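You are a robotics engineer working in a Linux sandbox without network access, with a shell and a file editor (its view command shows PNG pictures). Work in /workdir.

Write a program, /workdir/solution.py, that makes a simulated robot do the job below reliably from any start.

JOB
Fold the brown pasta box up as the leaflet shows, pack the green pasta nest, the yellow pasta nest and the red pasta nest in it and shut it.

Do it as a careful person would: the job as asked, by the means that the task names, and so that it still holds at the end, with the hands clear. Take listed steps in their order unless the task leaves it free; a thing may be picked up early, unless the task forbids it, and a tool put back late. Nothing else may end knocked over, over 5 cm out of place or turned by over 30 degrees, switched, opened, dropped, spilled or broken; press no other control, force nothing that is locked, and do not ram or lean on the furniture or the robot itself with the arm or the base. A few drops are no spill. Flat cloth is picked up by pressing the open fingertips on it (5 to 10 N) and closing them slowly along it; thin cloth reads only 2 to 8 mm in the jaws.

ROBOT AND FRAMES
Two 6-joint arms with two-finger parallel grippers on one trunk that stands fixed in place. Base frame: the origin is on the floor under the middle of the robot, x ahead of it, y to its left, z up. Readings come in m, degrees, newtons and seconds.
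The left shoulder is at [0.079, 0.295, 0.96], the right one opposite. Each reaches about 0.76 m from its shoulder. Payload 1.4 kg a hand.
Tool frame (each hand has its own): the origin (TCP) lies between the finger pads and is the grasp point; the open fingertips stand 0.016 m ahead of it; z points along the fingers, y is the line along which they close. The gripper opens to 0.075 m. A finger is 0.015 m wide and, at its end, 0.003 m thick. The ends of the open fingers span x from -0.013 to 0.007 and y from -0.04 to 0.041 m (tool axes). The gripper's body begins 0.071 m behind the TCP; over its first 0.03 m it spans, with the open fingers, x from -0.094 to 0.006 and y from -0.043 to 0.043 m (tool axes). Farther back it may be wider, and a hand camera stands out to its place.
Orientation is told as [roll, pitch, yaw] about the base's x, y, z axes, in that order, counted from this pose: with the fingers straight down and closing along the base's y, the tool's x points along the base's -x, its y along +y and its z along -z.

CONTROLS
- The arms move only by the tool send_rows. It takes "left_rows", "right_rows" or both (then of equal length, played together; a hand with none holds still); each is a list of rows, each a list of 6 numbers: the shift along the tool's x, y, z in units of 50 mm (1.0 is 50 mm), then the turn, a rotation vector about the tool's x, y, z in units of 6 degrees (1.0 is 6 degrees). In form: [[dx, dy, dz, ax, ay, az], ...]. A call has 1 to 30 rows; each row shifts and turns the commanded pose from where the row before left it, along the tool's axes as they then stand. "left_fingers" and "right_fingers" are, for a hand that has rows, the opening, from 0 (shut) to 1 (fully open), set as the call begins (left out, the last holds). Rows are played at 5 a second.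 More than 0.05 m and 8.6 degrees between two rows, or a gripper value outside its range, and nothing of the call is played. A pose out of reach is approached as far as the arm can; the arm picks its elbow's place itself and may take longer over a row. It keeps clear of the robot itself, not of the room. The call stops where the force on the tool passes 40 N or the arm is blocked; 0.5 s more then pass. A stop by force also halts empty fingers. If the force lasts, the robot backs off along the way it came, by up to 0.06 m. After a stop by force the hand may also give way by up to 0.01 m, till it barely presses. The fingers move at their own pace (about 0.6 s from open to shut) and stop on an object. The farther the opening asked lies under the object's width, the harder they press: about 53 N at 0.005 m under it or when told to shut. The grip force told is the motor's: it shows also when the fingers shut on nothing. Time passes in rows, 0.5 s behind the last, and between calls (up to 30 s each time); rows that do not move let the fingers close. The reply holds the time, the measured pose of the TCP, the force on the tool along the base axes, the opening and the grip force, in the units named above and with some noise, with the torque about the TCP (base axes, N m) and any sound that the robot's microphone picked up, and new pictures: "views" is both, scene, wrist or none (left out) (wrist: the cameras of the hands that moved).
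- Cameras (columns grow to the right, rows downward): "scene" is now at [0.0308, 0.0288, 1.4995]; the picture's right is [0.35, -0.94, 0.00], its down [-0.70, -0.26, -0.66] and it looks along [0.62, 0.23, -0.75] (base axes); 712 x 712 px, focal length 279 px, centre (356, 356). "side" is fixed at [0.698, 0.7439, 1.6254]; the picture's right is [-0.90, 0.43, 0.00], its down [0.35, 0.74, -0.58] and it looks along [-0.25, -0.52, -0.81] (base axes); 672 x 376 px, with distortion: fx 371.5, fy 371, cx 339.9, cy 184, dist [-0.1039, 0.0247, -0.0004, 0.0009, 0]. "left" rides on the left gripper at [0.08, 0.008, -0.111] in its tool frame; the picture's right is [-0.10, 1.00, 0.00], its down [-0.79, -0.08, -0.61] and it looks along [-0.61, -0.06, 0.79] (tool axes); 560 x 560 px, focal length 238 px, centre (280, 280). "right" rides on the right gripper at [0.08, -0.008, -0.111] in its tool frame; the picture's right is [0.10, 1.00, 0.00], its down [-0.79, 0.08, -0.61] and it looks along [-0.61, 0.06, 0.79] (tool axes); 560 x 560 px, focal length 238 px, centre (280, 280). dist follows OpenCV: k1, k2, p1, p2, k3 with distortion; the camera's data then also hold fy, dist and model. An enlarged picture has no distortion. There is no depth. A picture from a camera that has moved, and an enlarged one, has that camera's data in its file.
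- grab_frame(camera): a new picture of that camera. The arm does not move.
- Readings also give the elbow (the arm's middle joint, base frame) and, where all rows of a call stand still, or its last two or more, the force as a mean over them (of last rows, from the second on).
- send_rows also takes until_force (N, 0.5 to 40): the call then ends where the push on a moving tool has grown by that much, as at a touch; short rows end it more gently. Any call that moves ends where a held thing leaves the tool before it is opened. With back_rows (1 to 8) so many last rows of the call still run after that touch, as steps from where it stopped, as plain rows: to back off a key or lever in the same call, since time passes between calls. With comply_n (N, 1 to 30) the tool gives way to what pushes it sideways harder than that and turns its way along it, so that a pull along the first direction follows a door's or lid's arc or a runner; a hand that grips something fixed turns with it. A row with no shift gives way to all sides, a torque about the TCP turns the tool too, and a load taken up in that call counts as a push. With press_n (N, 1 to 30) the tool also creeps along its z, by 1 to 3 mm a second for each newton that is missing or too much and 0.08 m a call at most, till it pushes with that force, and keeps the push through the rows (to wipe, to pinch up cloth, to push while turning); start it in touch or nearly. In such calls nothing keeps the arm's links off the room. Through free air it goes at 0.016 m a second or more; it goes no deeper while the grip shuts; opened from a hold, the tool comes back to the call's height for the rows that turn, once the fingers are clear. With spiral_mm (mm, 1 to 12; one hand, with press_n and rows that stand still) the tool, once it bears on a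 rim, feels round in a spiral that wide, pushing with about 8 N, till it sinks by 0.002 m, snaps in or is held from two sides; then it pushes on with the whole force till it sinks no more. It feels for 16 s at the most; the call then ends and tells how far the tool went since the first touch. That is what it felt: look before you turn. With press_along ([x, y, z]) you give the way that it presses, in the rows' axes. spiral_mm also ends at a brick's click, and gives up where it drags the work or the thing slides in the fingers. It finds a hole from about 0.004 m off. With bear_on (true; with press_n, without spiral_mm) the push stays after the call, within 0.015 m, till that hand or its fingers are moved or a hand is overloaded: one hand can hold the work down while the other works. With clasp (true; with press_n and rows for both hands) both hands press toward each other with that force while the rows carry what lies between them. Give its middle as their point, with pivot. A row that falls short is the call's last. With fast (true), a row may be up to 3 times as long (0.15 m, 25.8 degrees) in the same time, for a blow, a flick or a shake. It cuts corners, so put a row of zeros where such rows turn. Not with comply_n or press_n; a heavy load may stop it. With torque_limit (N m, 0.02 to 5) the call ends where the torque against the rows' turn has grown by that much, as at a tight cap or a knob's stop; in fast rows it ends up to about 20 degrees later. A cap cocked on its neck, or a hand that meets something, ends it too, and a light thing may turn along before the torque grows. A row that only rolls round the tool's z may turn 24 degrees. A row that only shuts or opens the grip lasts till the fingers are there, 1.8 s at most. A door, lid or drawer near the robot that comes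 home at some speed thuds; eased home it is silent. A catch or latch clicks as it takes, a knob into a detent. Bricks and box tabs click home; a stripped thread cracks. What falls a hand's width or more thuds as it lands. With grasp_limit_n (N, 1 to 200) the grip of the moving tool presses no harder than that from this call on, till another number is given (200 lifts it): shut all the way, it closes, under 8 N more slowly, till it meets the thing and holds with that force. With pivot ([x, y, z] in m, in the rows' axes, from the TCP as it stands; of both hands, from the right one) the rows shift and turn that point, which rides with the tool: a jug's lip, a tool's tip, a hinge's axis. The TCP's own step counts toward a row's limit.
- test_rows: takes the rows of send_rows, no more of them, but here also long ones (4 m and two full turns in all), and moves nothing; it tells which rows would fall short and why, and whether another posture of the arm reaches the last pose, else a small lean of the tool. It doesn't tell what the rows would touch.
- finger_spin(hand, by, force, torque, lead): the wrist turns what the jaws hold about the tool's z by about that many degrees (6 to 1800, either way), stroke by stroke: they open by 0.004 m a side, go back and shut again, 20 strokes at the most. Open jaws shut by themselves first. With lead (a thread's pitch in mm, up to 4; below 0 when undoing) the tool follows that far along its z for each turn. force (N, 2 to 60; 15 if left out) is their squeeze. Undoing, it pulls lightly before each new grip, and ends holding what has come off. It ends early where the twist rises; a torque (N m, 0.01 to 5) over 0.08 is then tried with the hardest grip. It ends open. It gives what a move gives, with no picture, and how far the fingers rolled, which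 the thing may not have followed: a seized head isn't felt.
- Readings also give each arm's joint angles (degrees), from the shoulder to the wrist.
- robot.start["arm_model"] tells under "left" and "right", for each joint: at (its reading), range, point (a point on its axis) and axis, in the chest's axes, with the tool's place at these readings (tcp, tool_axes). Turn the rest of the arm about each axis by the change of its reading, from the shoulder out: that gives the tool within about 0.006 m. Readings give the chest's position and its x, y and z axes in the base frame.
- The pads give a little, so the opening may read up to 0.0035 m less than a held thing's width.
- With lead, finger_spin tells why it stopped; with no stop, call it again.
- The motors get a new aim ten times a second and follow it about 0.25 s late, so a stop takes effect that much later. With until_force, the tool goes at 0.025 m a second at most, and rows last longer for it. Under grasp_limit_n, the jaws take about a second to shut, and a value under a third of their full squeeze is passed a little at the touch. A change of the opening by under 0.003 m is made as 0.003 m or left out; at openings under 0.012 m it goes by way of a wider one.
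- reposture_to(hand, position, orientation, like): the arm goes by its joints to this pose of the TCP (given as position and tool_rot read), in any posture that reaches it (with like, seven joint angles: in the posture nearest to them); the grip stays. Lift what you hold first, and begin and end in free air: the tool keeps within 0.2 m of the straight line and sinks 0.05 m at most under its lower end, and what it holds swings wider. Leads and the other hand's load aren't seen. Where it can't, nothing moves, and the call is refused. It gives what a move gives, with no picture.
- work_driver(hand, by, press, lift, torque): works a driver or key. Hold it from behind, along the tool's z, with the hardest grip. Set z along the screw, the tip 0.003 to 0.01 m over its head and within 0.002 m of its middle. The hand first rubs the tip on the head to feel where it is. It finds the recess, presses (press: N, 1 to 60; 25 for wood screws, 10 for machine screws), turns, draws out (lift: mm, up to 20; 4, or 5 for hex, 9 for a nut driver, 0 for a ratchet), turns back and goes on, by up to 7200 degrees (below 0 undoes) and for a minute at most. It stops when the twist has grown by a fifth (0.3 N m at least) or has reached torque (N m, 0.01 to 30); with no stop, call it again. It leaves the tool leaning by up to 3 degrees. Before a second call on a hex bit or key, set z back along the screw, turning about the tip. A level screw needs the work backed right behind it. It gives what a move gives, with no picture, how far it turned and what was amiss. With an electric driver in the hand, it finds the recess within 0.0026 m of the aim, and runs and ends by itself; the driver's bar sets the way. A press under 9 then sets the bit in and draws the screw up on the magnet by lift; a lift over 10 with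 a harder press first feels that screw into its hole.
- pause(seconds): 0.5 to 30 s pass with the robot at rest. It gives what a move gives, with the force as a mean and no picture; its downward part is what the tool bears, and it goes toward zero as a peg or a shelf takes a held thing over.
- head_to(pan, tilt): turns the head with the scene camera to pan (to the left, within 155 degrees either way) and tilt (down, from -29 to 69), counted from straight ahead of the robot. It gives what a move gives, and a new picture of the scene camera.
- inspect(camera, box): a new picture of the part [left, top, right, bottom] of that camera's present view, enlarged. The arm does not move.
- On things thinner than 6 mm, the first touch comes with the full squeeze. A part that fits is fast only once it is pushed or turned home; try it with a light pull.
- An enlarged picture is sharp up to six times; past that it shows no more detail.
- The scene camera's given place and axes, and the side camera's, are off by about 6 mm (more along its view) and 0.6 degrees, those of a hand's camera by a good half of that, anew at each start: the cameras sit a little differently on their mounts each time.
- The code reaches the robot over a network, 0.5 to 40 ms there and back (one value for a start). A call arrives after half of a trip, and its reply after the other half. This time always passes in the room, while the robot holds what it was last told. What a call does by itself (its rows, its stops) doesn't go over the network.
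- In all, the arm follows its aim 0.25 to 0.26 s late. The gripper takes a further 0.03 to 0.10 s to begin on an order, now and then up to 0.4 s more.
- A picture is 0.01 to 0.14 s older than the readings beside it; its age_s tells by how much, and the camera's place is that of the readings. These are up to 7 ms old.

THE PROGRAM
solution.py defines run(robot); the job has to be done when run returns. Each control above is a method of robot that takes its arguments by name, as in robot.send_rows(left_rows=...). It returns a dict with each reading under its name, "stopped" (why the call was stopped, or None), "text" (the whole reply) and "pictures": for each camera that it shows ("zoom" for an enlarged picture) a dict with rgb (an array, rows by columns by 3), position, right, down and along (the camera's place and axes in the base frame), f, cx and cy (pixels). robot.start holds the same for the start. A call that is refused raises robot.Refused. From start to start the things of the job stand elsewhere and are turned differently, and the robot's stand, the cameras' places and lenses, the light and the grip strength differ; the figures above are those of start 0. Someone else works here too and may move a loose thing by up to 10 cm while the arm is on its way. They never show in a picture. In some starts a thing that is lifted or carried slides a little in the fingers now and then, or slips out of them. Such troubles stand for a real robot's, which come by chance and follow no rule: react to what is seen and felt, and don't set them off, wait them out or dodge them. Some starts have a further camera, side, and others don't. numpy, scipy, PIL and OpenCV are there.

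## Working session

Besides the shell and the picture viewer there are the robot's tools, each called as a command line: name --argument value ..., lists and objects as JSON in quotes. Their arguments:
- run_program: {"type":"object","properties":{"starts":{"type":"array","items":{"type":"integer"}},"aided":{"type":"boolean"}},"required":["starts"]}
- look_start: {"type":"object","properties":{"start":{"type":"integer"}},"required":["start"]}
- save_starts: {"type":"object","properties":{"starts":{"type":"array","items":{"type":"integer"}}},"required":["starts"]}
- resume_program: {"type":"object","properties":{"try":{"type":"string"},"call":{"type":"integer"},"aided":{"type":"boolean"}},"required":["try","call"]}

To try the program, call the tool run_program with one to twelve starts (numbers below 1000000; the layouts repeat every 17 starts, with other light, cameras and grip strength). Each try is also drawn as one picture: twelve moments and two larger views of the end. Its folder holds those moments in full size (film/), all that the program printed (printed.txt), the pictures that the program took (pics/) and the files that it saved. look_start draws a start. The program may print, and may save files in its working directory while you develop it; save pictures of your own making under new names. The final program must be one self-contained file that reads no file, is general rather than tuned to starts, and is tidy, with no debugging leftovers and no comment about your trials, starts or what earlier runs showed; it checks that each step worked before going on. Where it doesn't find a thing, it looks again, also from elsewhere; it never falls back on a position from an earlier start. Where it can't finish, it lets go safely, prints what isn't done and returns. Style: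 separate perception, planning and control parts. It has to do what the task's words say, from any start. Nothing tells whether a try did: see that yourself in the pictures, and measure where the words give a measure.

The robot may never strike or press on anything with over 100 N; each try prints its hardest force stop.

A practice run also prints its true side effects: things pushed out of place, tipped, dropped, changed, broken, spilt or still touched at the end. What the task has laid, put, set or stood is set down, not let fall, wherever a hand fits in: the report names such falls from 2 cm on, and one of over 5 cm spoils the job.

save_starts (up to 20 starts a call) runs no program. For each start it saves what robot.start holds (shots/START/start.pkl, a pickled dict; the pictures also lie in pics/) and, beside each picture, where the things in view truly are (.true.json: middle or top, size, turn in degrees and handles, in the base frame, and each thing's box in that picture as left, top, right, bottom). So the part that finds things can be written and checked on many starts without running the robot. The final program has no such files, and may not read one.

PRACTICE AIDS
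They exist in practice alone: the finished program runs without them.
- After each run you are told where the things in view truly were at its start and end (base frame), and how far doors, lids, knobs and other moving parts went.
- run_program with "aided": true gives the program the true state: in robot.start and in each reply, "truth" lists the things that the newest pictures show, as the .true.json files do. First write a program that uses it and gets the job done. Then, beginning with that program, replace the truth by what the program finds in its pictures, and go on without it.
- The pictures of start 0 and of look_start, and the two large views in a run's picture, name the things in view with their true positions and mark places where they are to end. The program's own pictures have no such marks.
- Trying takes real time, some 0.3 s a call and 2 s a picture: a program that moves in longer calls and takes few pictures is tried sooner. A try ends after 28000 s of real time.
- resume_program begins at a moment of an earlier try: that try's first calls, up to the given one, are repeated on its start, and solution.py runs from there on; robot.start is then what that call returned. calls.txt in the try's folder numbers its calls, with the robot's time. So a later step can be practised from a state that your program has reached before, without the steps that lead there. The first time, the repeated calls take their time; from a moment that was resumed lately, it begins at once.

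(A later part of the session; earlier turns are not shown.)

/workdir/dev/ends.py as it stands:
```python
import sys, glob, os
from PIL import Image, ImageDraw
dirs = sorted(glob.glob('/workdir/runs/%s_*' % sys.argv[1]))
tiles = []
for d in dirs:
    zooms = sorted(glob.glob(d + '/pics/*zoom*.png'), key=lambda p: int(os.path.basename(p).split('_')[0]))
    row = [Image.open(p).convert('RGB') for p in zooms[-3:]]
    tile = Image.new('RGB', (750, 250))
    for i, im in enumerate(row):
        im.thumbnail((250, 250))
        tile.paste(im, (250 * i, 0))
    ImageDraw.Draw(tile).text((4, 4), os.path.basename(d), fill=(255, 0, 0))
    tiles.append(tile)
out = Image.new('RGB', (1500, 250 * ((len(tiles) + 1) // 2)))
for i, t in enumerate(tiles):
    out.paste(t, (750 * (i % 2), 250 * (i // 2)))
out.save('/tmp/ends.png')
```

View /tmp/ends.png

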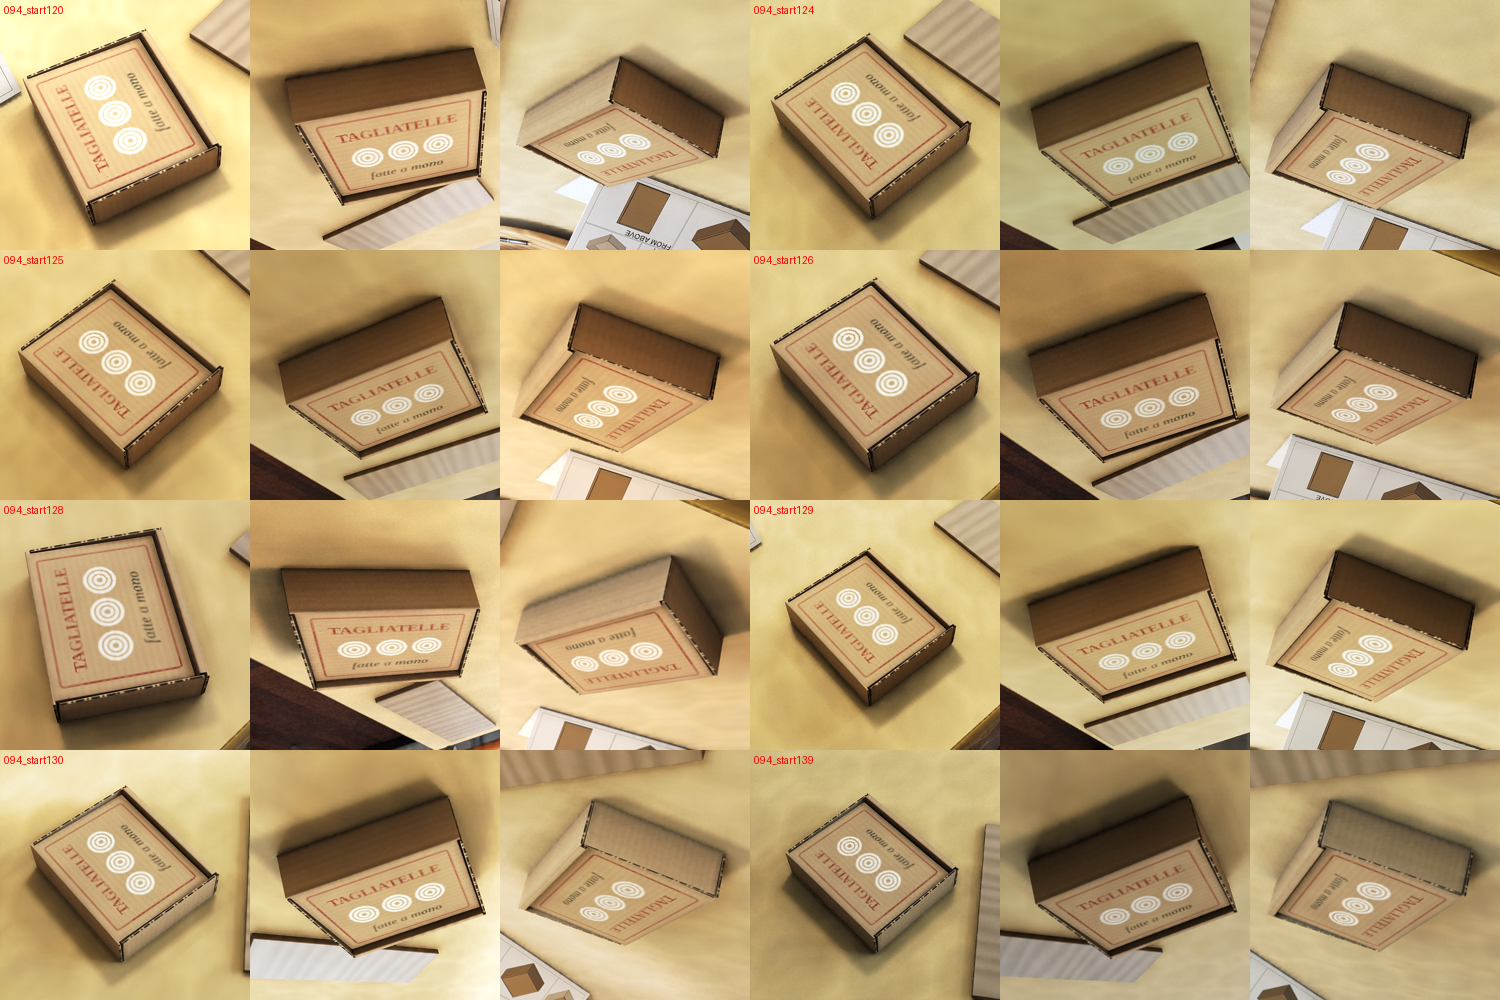

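run_program --starts '[131,132,150,144]' --aided false

```text
start 131: the program ran to its end; ended at 1056 s after 515 calls; force stops 0; side effects: none; picture: runs/095_start131/film.png
truly, at the start (base frame, m): brown pasta box middle [0.357, 0.104, 0.751], turned 45.0 degrees; green pasta nest middle [0.514, -0.208, 0.771], turned -42.0 degrees; brown pasta box inside top [0.356, 0.106, 0.753], turned 45.0 degrees; yellow pasta nest middle [0.574, -0.141, 0.771], turned 8.0 degrees; red pasta nest middle [0.634, -0.074, 0.771], turned 58.0 degrees; brown pasta box back wall middle [0.286, 0.176, 0.751], turned to -0.0 degrees (shut 90.0, open 0.0); brown pasta box right back ear middle [0.368, 0.257, 0.751], turned to 0.0 degrees (shut 90.0, open 0.0); brown pasta box right side middle [0.439, 0.186, 0.751], turned to 0.0 degrees (shut 90.0, open 0.0); brown pasta box left back ear middle [0.204, 0.093, 0.751], turned to 0.0 degrees (shut 90.0, open 0.0); brown pasta box lid middle [0.218, 0.243, 0.751], turned to 0.0 degrees (shut 90.0, open 0.0); brown pasta box left side middle [0.275, 0.022, 0.751], turned to 0.0 degrees (shut 90.0, open 0.0); brown pasta box left front ear middle [0.348, -0.05, 0.751], turned to -0.0 degrees (shut 90.0, open 0.0); brown pasta box front wall middle [0.428, 0.033, 0.751], turned to -0.0 degrees (shut 90.0, open 0.0); brown pasta box right lid wing middle [0.29, 0.32, 0.751], turned to 0.0 degrees (shut 90.0, open 0.0); brown pasta box left lid wing middle [0.141, 0.171, 0.751], turned to 0.0 degrees (shut 90.0, open 0.0); brown pasta box wall top middle [0.447, 0.014, 0.751], turned to -0.0 degrees (shut 90.0, open 0.0)
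truly, at the end (base frame, m): brown pasta box middle [0.37, 0.067, 0.752], turned 15.0 degrees; green pasta nest middle [0.514, -0.208, 0.771], turned -42.0 degrees; brown pasta box inside top [0.37, 0.068, 0.753], turned 15.0 degrees; yellow pasta nest middle [0.574, -0.141, 0.771], turned 8.0 degrees; red pasta nest middle [0.634, -0.074, 0.771], turned 58.0 degrees; box leaflet middle [0.441, 0.472, 0.883], turned -47.0 degrees; brown pasta box lid flap middle [0.297, 0.345, 0.752], turned to 0.0 degrees (shut 90.0, open 0.0); brown pasta box right lid wing middle [0.422, 0.286, 0.752], turned to 0.2 degrees (shut 90.0, open 0.0); brown pasta box lid middle [0.32, 0.257, 0.751], turned to 0.0 degrees (shut 90.0, open 0.0); brown pasta box right back ear middle [0.421, 0.155, 0.782], turned to 90.9 degrees (shut 90.0, open 0.0); brown pasta box left lid wing middle [0.218, 0.233, 0.752], turned to 0.1 degrees (shut 90.0, open 0.0); brown pasta box back wall middle [0.345, 0.164, 0.751], turned to -0.0 degrees (shut 90.0, open 0.0); brown pasta box left back ear middle [0.276, 0.116, 0.785], turned to 92.2 degrees (shut 90.0, open 0.0); brown pasta box right side middle [0.465, 0.092, 0.775], turned to 75.1 degrees (shut 90.0, open 0.0); brown pasta box inner wall middle [0.401, -0.048, 0.789], turned to 70.0 degrees (shut 90.0, open 0.0); brown pasta box left side middle [0.271, 0.041, 0.773], turned to 62.4 degrees (shut 90.0, open 0.0)
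truly, parts that move: brown pasta box back wall turns from 90 (shut) to 0 (open) degrees: -0 at the start, -1.3 to 1.8 on the way, -0 at the end; brown pasta box right back ear turns from 90 (shut) to 0 (open) degrees: 0 at the start, -4 to 153.9 on the way, 90.9 at the end; brown pasta box right side turns from 90 (shut) to 0 (open) degrees: 0 at the start, 0 to 136.5 on the way, 75.1 at the end; brown pasta box left back ear turns from 90 (shut) to 0 (open) degrees: 0 at the start, -2.9 to 160.3 on the way, 92.2 at the end; brown pasta box lid turns from 90 (shut) to 0 (open) degrees: 0 at the start, -0.1 to 2 on the way, 0 at the end; brown pasta box left side turns from 90 (shut) to 0 (open) degrees: 0 at the start, 0 to 135.9 on the way, 62.4 at the end; brown pasta box left front ear turns from 90 (shut) to 0 (open) degrees: -0 at the start, -2.9 to 136.4 on the way, 78.2 at the end; brown pasta box front wall turns from 90 (shut) to 0 (open) degrees: -0 at the start, -0.1 to 93.4 on the way, 13.3 at the end
Stopped, as the tabs do not click home. Not done: the front wall, the back wall, the left wing, the right wing, the flap, raising the lid, packing the green nest, packing the yellow nest, packing the red nest, shutting the lid

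start 132: the program ran to its end; ended at 1470 s after 716 calls; force stops 0; side effects: none; picture: runs/095_start132/film.png
truly, at the start (base frame, m): brown pasta box middle [0.392, 0.21, 0.751], turned 45.0 degrees; green pasta nest middle [0.574, -0.07, 0.771], turned -44.0 degrees; brown pasta box inside top [0.391, 0.211, 0.753], turned 45.0 degrees; yellow pasta nest middle [0.636, -0.005, 0.771], turned 6.0 degrees; red pasta nest middle [0.698, 0.06, 0.771], turned 56.0 degrees; brown pasta box back wall middle [0.321, 0.281, 0.751], turned to -0.0 degrees (shut 90.0, open 0.0); brown pasta box left side middle [0.31, 0.128, 0.751], turned to 0.0 degrees (shut 90.0, open 0.0); brown pasta box left back ear middle [0.24, 0.199, 0.751], turned to 0.0 degrees (shut 90.0, open 0.0); brown pasta box front wall middle [0.464, 0.139, 0.751], turned to -0.0 degrees (shut 90.0, open 0.0); brown pasta box lid middle [0.253, 0.349, 0.751], turned to 0.0 degrees (shut 90.0, open 0.0); brown pasta box left front ear middle [0.383, 0.056, 0.751], turned to -0.0 degrees (shut 90.0, open 0.0); brown pasta box left lid wing middle [0.177, 0.277, 0.751], turned to 0.0 degrees (shut 90.0, open 0.0); brown pasta box right side middle [0.474, 0.292, 0.751], turned to 0.0 degrees (shut 90.0, open 0.0); brown pasta box right back ear middle [0.403, 0.363, 0.751], turned to 0.0 degrees (shut 90.0, open 0.0); brown pasta box wall top middle [0.483, 0.12, 0.751], turned to -0.0 degrees (shut 90.0, open 0.0); brown pasta box inner wall middle [0.502, 0.101, 0.751], turned to 0.0 degrees (shut 90.0, open 0.0)
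truly, at the end (base frame, m): brown pasta box middle [0.466, 0.163, 0.751], turned 22.0 degrees; green pasta nest middle [0.517, 0.16, 0.765], turned -36.0 degrees; brown pasta box inside top [0.466, 0.165, 0.753], turned 22.0 degrees; yellow pasta nest middle [0.452, 0.198, 0.765], turned -5.0 degrees; red pasta nest middle [0.428, 0.122, 0.765], turned -14.0 degrees; box leaflet middle [0.518, 0.543, 0.883], turned -38.0 degrees; brown pasta box left back ear middle [0.379, 0.207, 0.776], turned to 89.8 degrees (shut 90.0, open 0.0); brown pasta box back wall middle [0.437, 0.235, 0.776], turned to 87.6 degrees (shut 90.0, open 0.0); brown pasta box right back ear middle [0.499, 0.255, 0.776], turned to 90.2 degrees (shut 90.0, open 0.0); brown pasta box lid middle [0.464, 0.17, 0.796], turned to 95.0 degrees (shut 90.0, open 0.0); brown pasta box left lid wing middle [0.383, 0.135, 0.778], turned to 89.0 degrees (shut 90.0, open 0.0); brown pasta box left side middle [0.381, 0.129, 0.776], turned to 89.7 degrees (shut 90.0, open 0.0); brown pasta box right lid wing middle [0.546, 0.2, 0.778], turned to 88.4 degrees (shut 90.0, open 0.0); brown pasta box right side middle [0.551, 0.197, 0.776], turned to 89.7 degrees (shut 90.0, open 0.0); brown pasta box wall top middle [0.494, 0.095, 0.8], turned to 81.7 degrees (shut 90.0, open 0.0)
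truly, parts that move: brown pasta box back wall turns from 90 (shut) to 0 (open) degrees: -0 at the start, -0.3 to 90.7 on the way, 87.6 at the end; brown pasta box left side turns from 90 (shut) to 0 (open) degrees: 0 at the start, 0 to 136 on the way, 89.7 at the end; brown pasta box left back ear turns from 90 (shut) to 0 (open) degrees: 0 at the start, -3.1 to 155.6 on the way, 89.8 at the end; brown pasta box front wall turns from 90 (shut) to 0 (open) degrees: -0 at the start, -0 to 93.9 on the way, 89.5 at the end; brown pasta box lid turns from 90 (shut) to 0 (open) degrees: 0 at the start, 0 to 95 on the way, 95 at the end; brown pasta box left front ear turns from 90 (shut) to 0 (open) degrees: -0 at the start, -3.2 to 136.9 on the way, 89.6 at the end; brown pasta box left lid wing turns from 90 (shut) to 0 (open) degrees: 0 at the start, 0 to 157.8 on the way, 89 at the end; brown pasta box right side turns from 90 (shut) to 0 (open) degrees: 0 at the start, 0 to 136.8 on the way, 89.7 at the end
The nests are packed and the box is shut.

start 150: the program ran to its end; ended at 1553 s after 671 calls; force stops 0; side effects: none; picture: runs/095_start150/film.png
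truly, at the start (base frame, m): brown pasta box middle [0.286, 0.175, 0.751], turned 45.0 degrees; green pasta nest middle [0.429, -0.101, 0.771], turned -59.0 degrees; brown pasta box inside top [0.285, 0.176, 0.753], turned 45.0 degrees; yellow pasta nest middle [0.506, -0.055, 0.771], turned -9.0 degrees; red pasta nest middle [0.583, -0.008, 0.771], turned 41.0 degrees; brown pasta box front wall middle [0.357, 0.104, 0.751], turned to -0.0 degrees (shut 90.0, open 0.0); brown pasta box right side middle [0.368, 0.257, 0.751], turned to 0.0 degrees (shut 90.0, open 0.0); brown pasta box right front ear middle [0.44, 0.184, 0.751], turned to -0.0 degrees (shut 90.0, open 0.0); brown pasta box wall top middle [0.377, 0.084, 0.751], turned to -0.0 degrees (shut 90.0, open 0.0); brown pasta box inner wall middle [0.396, 0.065, 0.751], turned to 0.0 degrees (shut 90.0, open 0.0); brown pasta box back wall middle [0.215, 0.246, 0.751], turned to -0.0 degrees (shut 90.0, open 0.0); brown pasta box right back ear middle [0.297, 0.327, 0.751], turned to 0.0 degrees (shut 90.0, open 0.0); brown pasta box left side middle [0.204, 0.093, 0.751], turned to 0.0 degrees (shut 90.0, open 0.0); brown pasta box left front ear middle [0.277, 0.021, 0.751], turned to -0.0 degrees (shut 90.0, open 0.0); brown pasta box left back ear middle [0.134, 0.164, 0.751], turned to 0.0 degrees (shut 90.0, open 0.0); brown pasta box lid middle [0.147, 0.314, 0.751], turned to 0.0 degrees (shut 90.0, open 0.0)
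truly, at the end (base frame, m): brown pasta box middle [0.335, 0.169, 0.751], turned -129.0 degrees; green pasta nest middle [0.348, 0.217, 0.765], turned -73.0 degrees; brown pasta box inside top [0.336, 0.168, 0.753], turned -129.0 degrees; yellow pasta nest middle [0.285, 0.145, 0.765], turned -37.0 degrees; red pasta nest middle [0.363, 0.148, 0.765], turned -15.0 degrees; box leaflet middle [0.381, 0.572, 0.883], turned -40.0 degrees; brown pasta box left front ear middle [0.318, 0.264, 0.776], turned to 89.6 degrees (shut 90.0, open 0.0); brown pasta box wall top middle [0.278, 0.216, 0.8], turned to 80.8 degrees (shut 90.0, open 0.0); brown pasta box left side middle [0.393, 0.24, 0.776], turned to 89.7 degrees (shut 90.0, open 0.0); brown pasta box left lid wing middle [0.394, 0.234, 0.778], turned to 88.9 degrees (shut 90.0, open 0.0); brown pasta box front wall middle [0.275, 0.218, 0.776], turned to 89.5 degrees (shut 90.0, open 0.0); brown pasta box inner wall middle [0.281, 0.214, 0.777], turned to 98.3 degrees (shut 90.0, open 0.0); brown pasta box lid flap middle [0.284, 0.211, 0.773], turned to 84.6 degrees (shut 90.0, open 0.0); brown pasta box lid middle [0.34, 0.165, 0.796], turned to 95.1 degrees (shut 90.0, open 0.0); brown pasta box right front ear middle [0.239, 0.168, 0.775], turned to 89.6 degrees (shut 90.0, open 0.0); brown pasta box left back ear middle [0.433, 0.173, 0.776], turned to 89.5 degrees (shut 90.0, open 0.0)
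truly, parts that move: brown pasta box front wall turns from 90 (shut) to 0 (open) degrees: -0 at the start, -0 to 94.1 on the way, 89.5 at the end; brown pasta box right side turns from 90 (shut) to 0 (open) degrees: 0 at the start, 0 to 136.8 on the way, 90.5 at the end; brown pasta box right front ear turns from 90 (shut) to 0 (open) degrees: -0 at the start, -4.8 to 133.2 on the way, 89.6 at the end; brown pasta box wall top turns from 90 (shut) to 0 (open) degrees: -0 at the start, -0 to 98.4 on the way, 80.8 at the end; brown pasta box inner wall turns from 90 (shut) to 0 (open) degrees: 0 at the start, -0.8 to 108 on the way, 98.3 at the end; brown pasta box back wall turns from 90 (shut) to 0 (open) degrees: -0 at the start, -0.2 to 90.5 on the way, 87.6 at the end; brown pasta box right back ear turns from 90 (shut) to 0 (open) degrees: 0 at the start, -4.8 to 152.8 on the way, 89.5 at the end; brown pasta box left side turns from 90 (shut) to 0 (open) degrees: 0 at the start, 0 to 136 on the way, 89.7 at the end
The nests are packed and the box is shut.

start 144: the program ran to its end; ended at 1102 s after 520 calls; force stops 0; side effects: none; picture: runs/095_start144/film.png
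truly, at the start (base frame, m): brown pasta box middle [0.428, 0.033, 0.751], turned 45.0 degrees; green pasta nest middle [0.547, -0.277, 0.771], turned -42.0 degrees; brown pasta box inside top [0.426, 0.035, 0.753], turned 45.0 degrees; yellow pasta nest middle [0.607, -0.21, 0.771], turned 8.0 degrees; red pasta nest middle [0.668, -0.144, 0.771], turned 58.0 degrees; brown pasta box left back ear middle [0.275, 0.023, 0.751], turned to 0.0 degrees (shut 90.0, open 0.0); brown pasta box left lid wing middle [0.212, 0.1, 0.751], turned to 0.0 degrees (shut 90.0, open 0.0); brown pasta box back wall middle [0.356, 0.105, 0.751], turned to -0.0 degrees (shut 90.0, open 0.0); brown pasta box left side middle [0.346, -0.048, 0.751], turned to 0.0 degrees (shut 90.0, open 0.0); brown pasta box lid middle [0.289, 0.172, 0.751], turned to 0.0 degrees (shut 90.0, open 0.0); brown pasta box lid flap middle [0.224, 0.237, 0.751], turned to 0.0 degrees (shut 90.0, open 0.0); brown pasta box right back ear middle [0.438, 0.186, 0.751], turned to 0.0 degrees (shut 90.0, open 0.0); brown pasta box right lid wing middle [0.361, 0.249, 0.751], turned to 0.0 degrees (shut 90.0, open 0.0); brown pasta box left front ear middle [0.418, -0.121, 0.751], turned to -0.0 degrees (shut 90.0, open 0.0); brown pasta box front wall middle [0.499, -0.038, 0.751], turned to -0.0 degrees (shut 90.0, open 0.0); brown pasta box right side middle [0.509, 0.115, 0.751], turned to 0.0 degrees (shut 90.0, open 0.0)
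truly, at the end (base frame, m): brown pasta box middle [0.513, 0.037, 0.751], turned 43.0 degrees; green pasta nest middle [0.556, 0.054, 0.765], turned -43.0 degrees; brown pasta box inside top [0.512, 0.038, 0.753], turned 43.0 degrees; yellow pasta nest middle [0.491, -0.01, 0.765], turned 7.0 degrees; red pasta nest middle [0.488, 0.064, 0.765], turned 58.0 degrees; box leaflet middle [0.588, 0.386, 0.883], turned -58.0 degrees; brown pasta box right back ear middle [0.511, 0.134, 0.776], turned to 91.6 degrees (shut 90.0, open 0.0); brown pasta box back wall middle [0.46, 0.093, 0.776], turned to 88.3 degrees (shut 90.0, open 0.0); pasta board middle [0.607, -0.21, 0.754], turned -42.0 degrees; brown pasta box left back ear middle [0.416, 0.046, 0.776], turned to 91.5 degrees (shut 90.0, open 0.0)
truly, parts that move: brown pasta box left back ear turns from 90 (shut) to 0 (open) degrees: 0 at the start, -6.7 to 165.1 on the way, 91.5 at the end; brown pasta box left lid wing turns from 90 (shut) to 0 (open) degrees: 0 at the start, 0 to 162.7 on the way, 94.2 at the end; brown pasta box back wall turns from 90 (shut) to 0 (open) degrees: -0 at the start, -0.1 to 90.7 on the way, 88.3 at the end; brown pasta box left side turns from 90 (shut) to 0 (open) degrees: 0 at the start, 0 to 137.8 on the way, 89 at the end; brown pasta box lid turns from 90 (shut) to 0 (open) degrees: 0 at the start, -0.1 to 95.1 on the way, 94.4 at the end; brown pasta box lid flap turns from 90 (shut) to 0 (open) degrees: 0 at the start, 0 to 114.5 on the way, 85.5 at the end; brown pasta box right back ear turns from 90 (shut) to 0 (open) degrees: 0 at the start, -6.3 to 162.3 on the way, 91.6 at the end; brown pasta box right lid wing turns from 90 (shut) to 0 (open) degrees: 0 at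 the start, 0 to 159.7 on the way, 91.8 at the end
The nests are packed and the box is shut.
```

```bash
cd /workdir; md5sum solution.py; wc -l solution.py; ls runs | tail -15; ls runs/095_start131; cat runs/095_start131/printed.txt; python dev/ends.py 095
```

```text
0439355f75e37643a8968a7416f9c575  solution.py
2480 solution.py
091_start122
092_start122
093_start122
094_start120
094_start124
094_start125
094_start126
094_start128
094_start129
094_start130
094_start139
095_start131
095_start132
095_start144
095_start150
calls.txt
film
film.png
pics
printed.txt
solution.py
Stopped, as the tabs do not click home. Not done: the front wall, the back wall, the left wing, the right wing, the flap, raising the lid, packing the green nest, packing the yellow nest, packing the red nest, shutting the lid
```

View /tmp/ends.png

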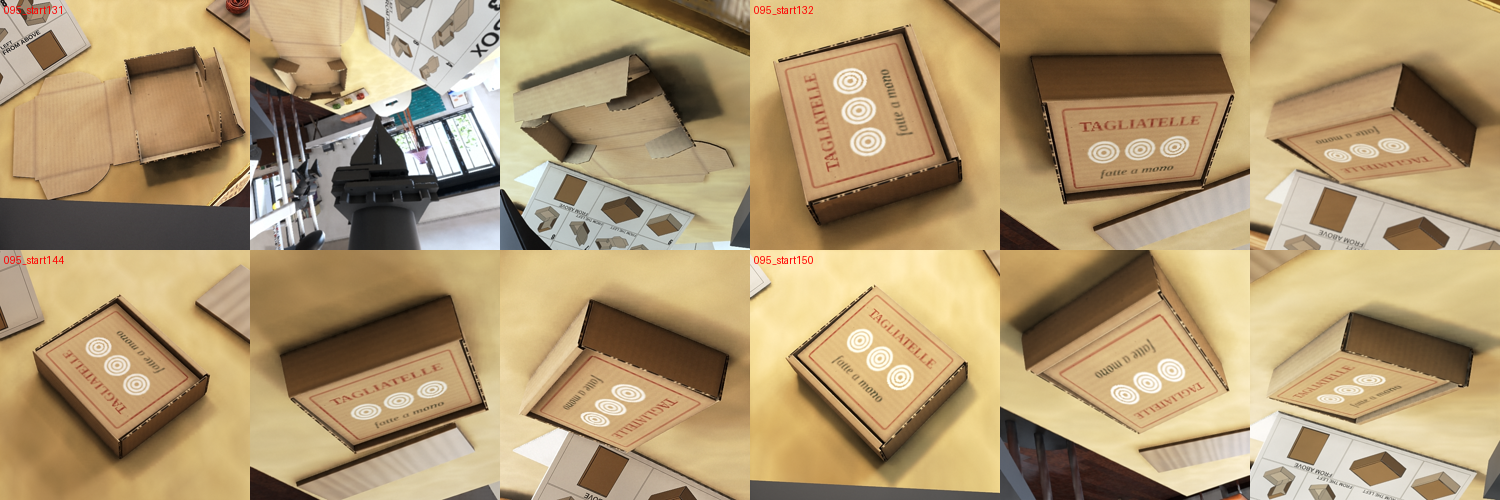

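View /workdir/runs/095_start131/film.png

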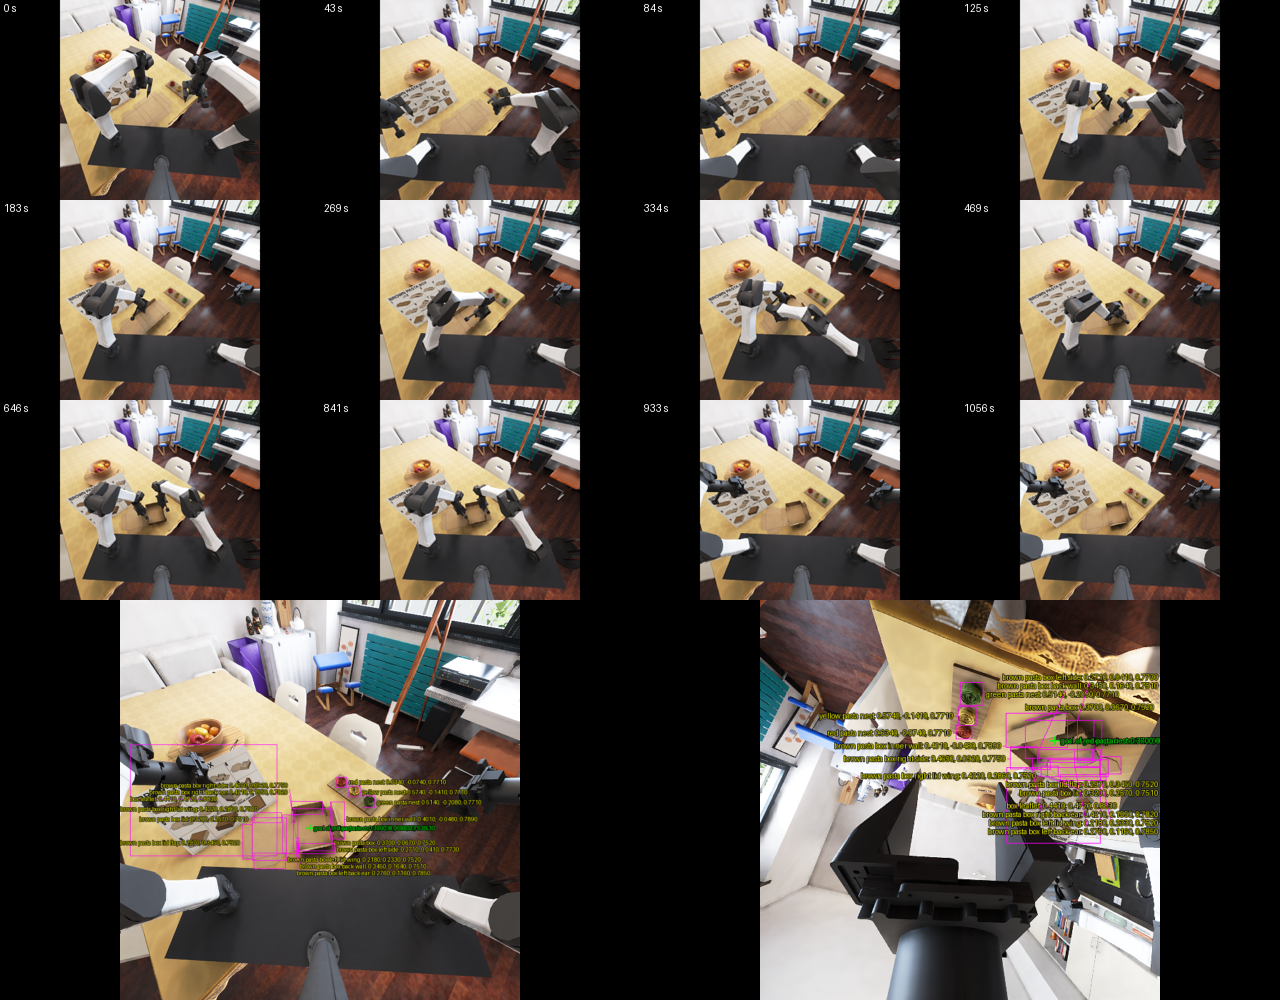

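```bash
cd /workdir; wc -l runs/095_start131/calls.txt; ls runs/095_start131/pics | wc -l; ls runs/095_start131/film; sed -n 1,3p runs/095_start131/calls.txt | cut -c1-250; grep -n "inspect" runs/095_start131/calls.txt | cut -c1-40 | awk 'NR%3==1' | tr '\n' ';'
```

```text
515 runs/095_start131/calls.txt
256
00_0s.png
01_43s.png
02_84s.png
03_125s.png
04_183s.png
05_269s.png
06_334s.png
07_469s.png
08_646s.png
09_841s.png
10_933s.png
11_1056s.png
1 2.8 s send_rows
2 3.9 s head_to
3 7.7 s inspect
3:3 7.7 s inspect;41:41 88.7 s inspect;62:62 131.2 s inspect;85:85 178.3 s inspect;101:101 210.6 s inspect;105:105 218.2 s inspect;121:121 256.1 s inspect;131:131 283.5 s inspect;142:142 310.5 s inspect;146:146 316.1 s inspect;157:157 344.9 s inspect;174:174 387.6 s inspect;186:186 415.4 s inspect;190:190 444.3 s inspect;199:199 459.9 s inspect;217:217 497.3 s inspect;232:232 534.3 s inspect;236:236 539.9 s inspect;245:245 553.3 s inspect;282:282 612.7 s inspect;304:304 656.1 s inspect;308:308 662.5 s inspect;329:329 699.4 s inspect;361:361 756.1 s inspect;376:376 793.2 s inspect;380:380 798.9 s inspect;389:389 812.5 s inspect;416:416 860.7 s inspect;431:431 897.5 s inspect;435:435 904.0 s inspect;449:449 934.3 s inspect;459:459 952.0 s inspect;469:469 969.1 s inspect;473:473 974.9 s inspect;499:499 1018.6 s inspect;514:514 1055.8 s inspect;
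```

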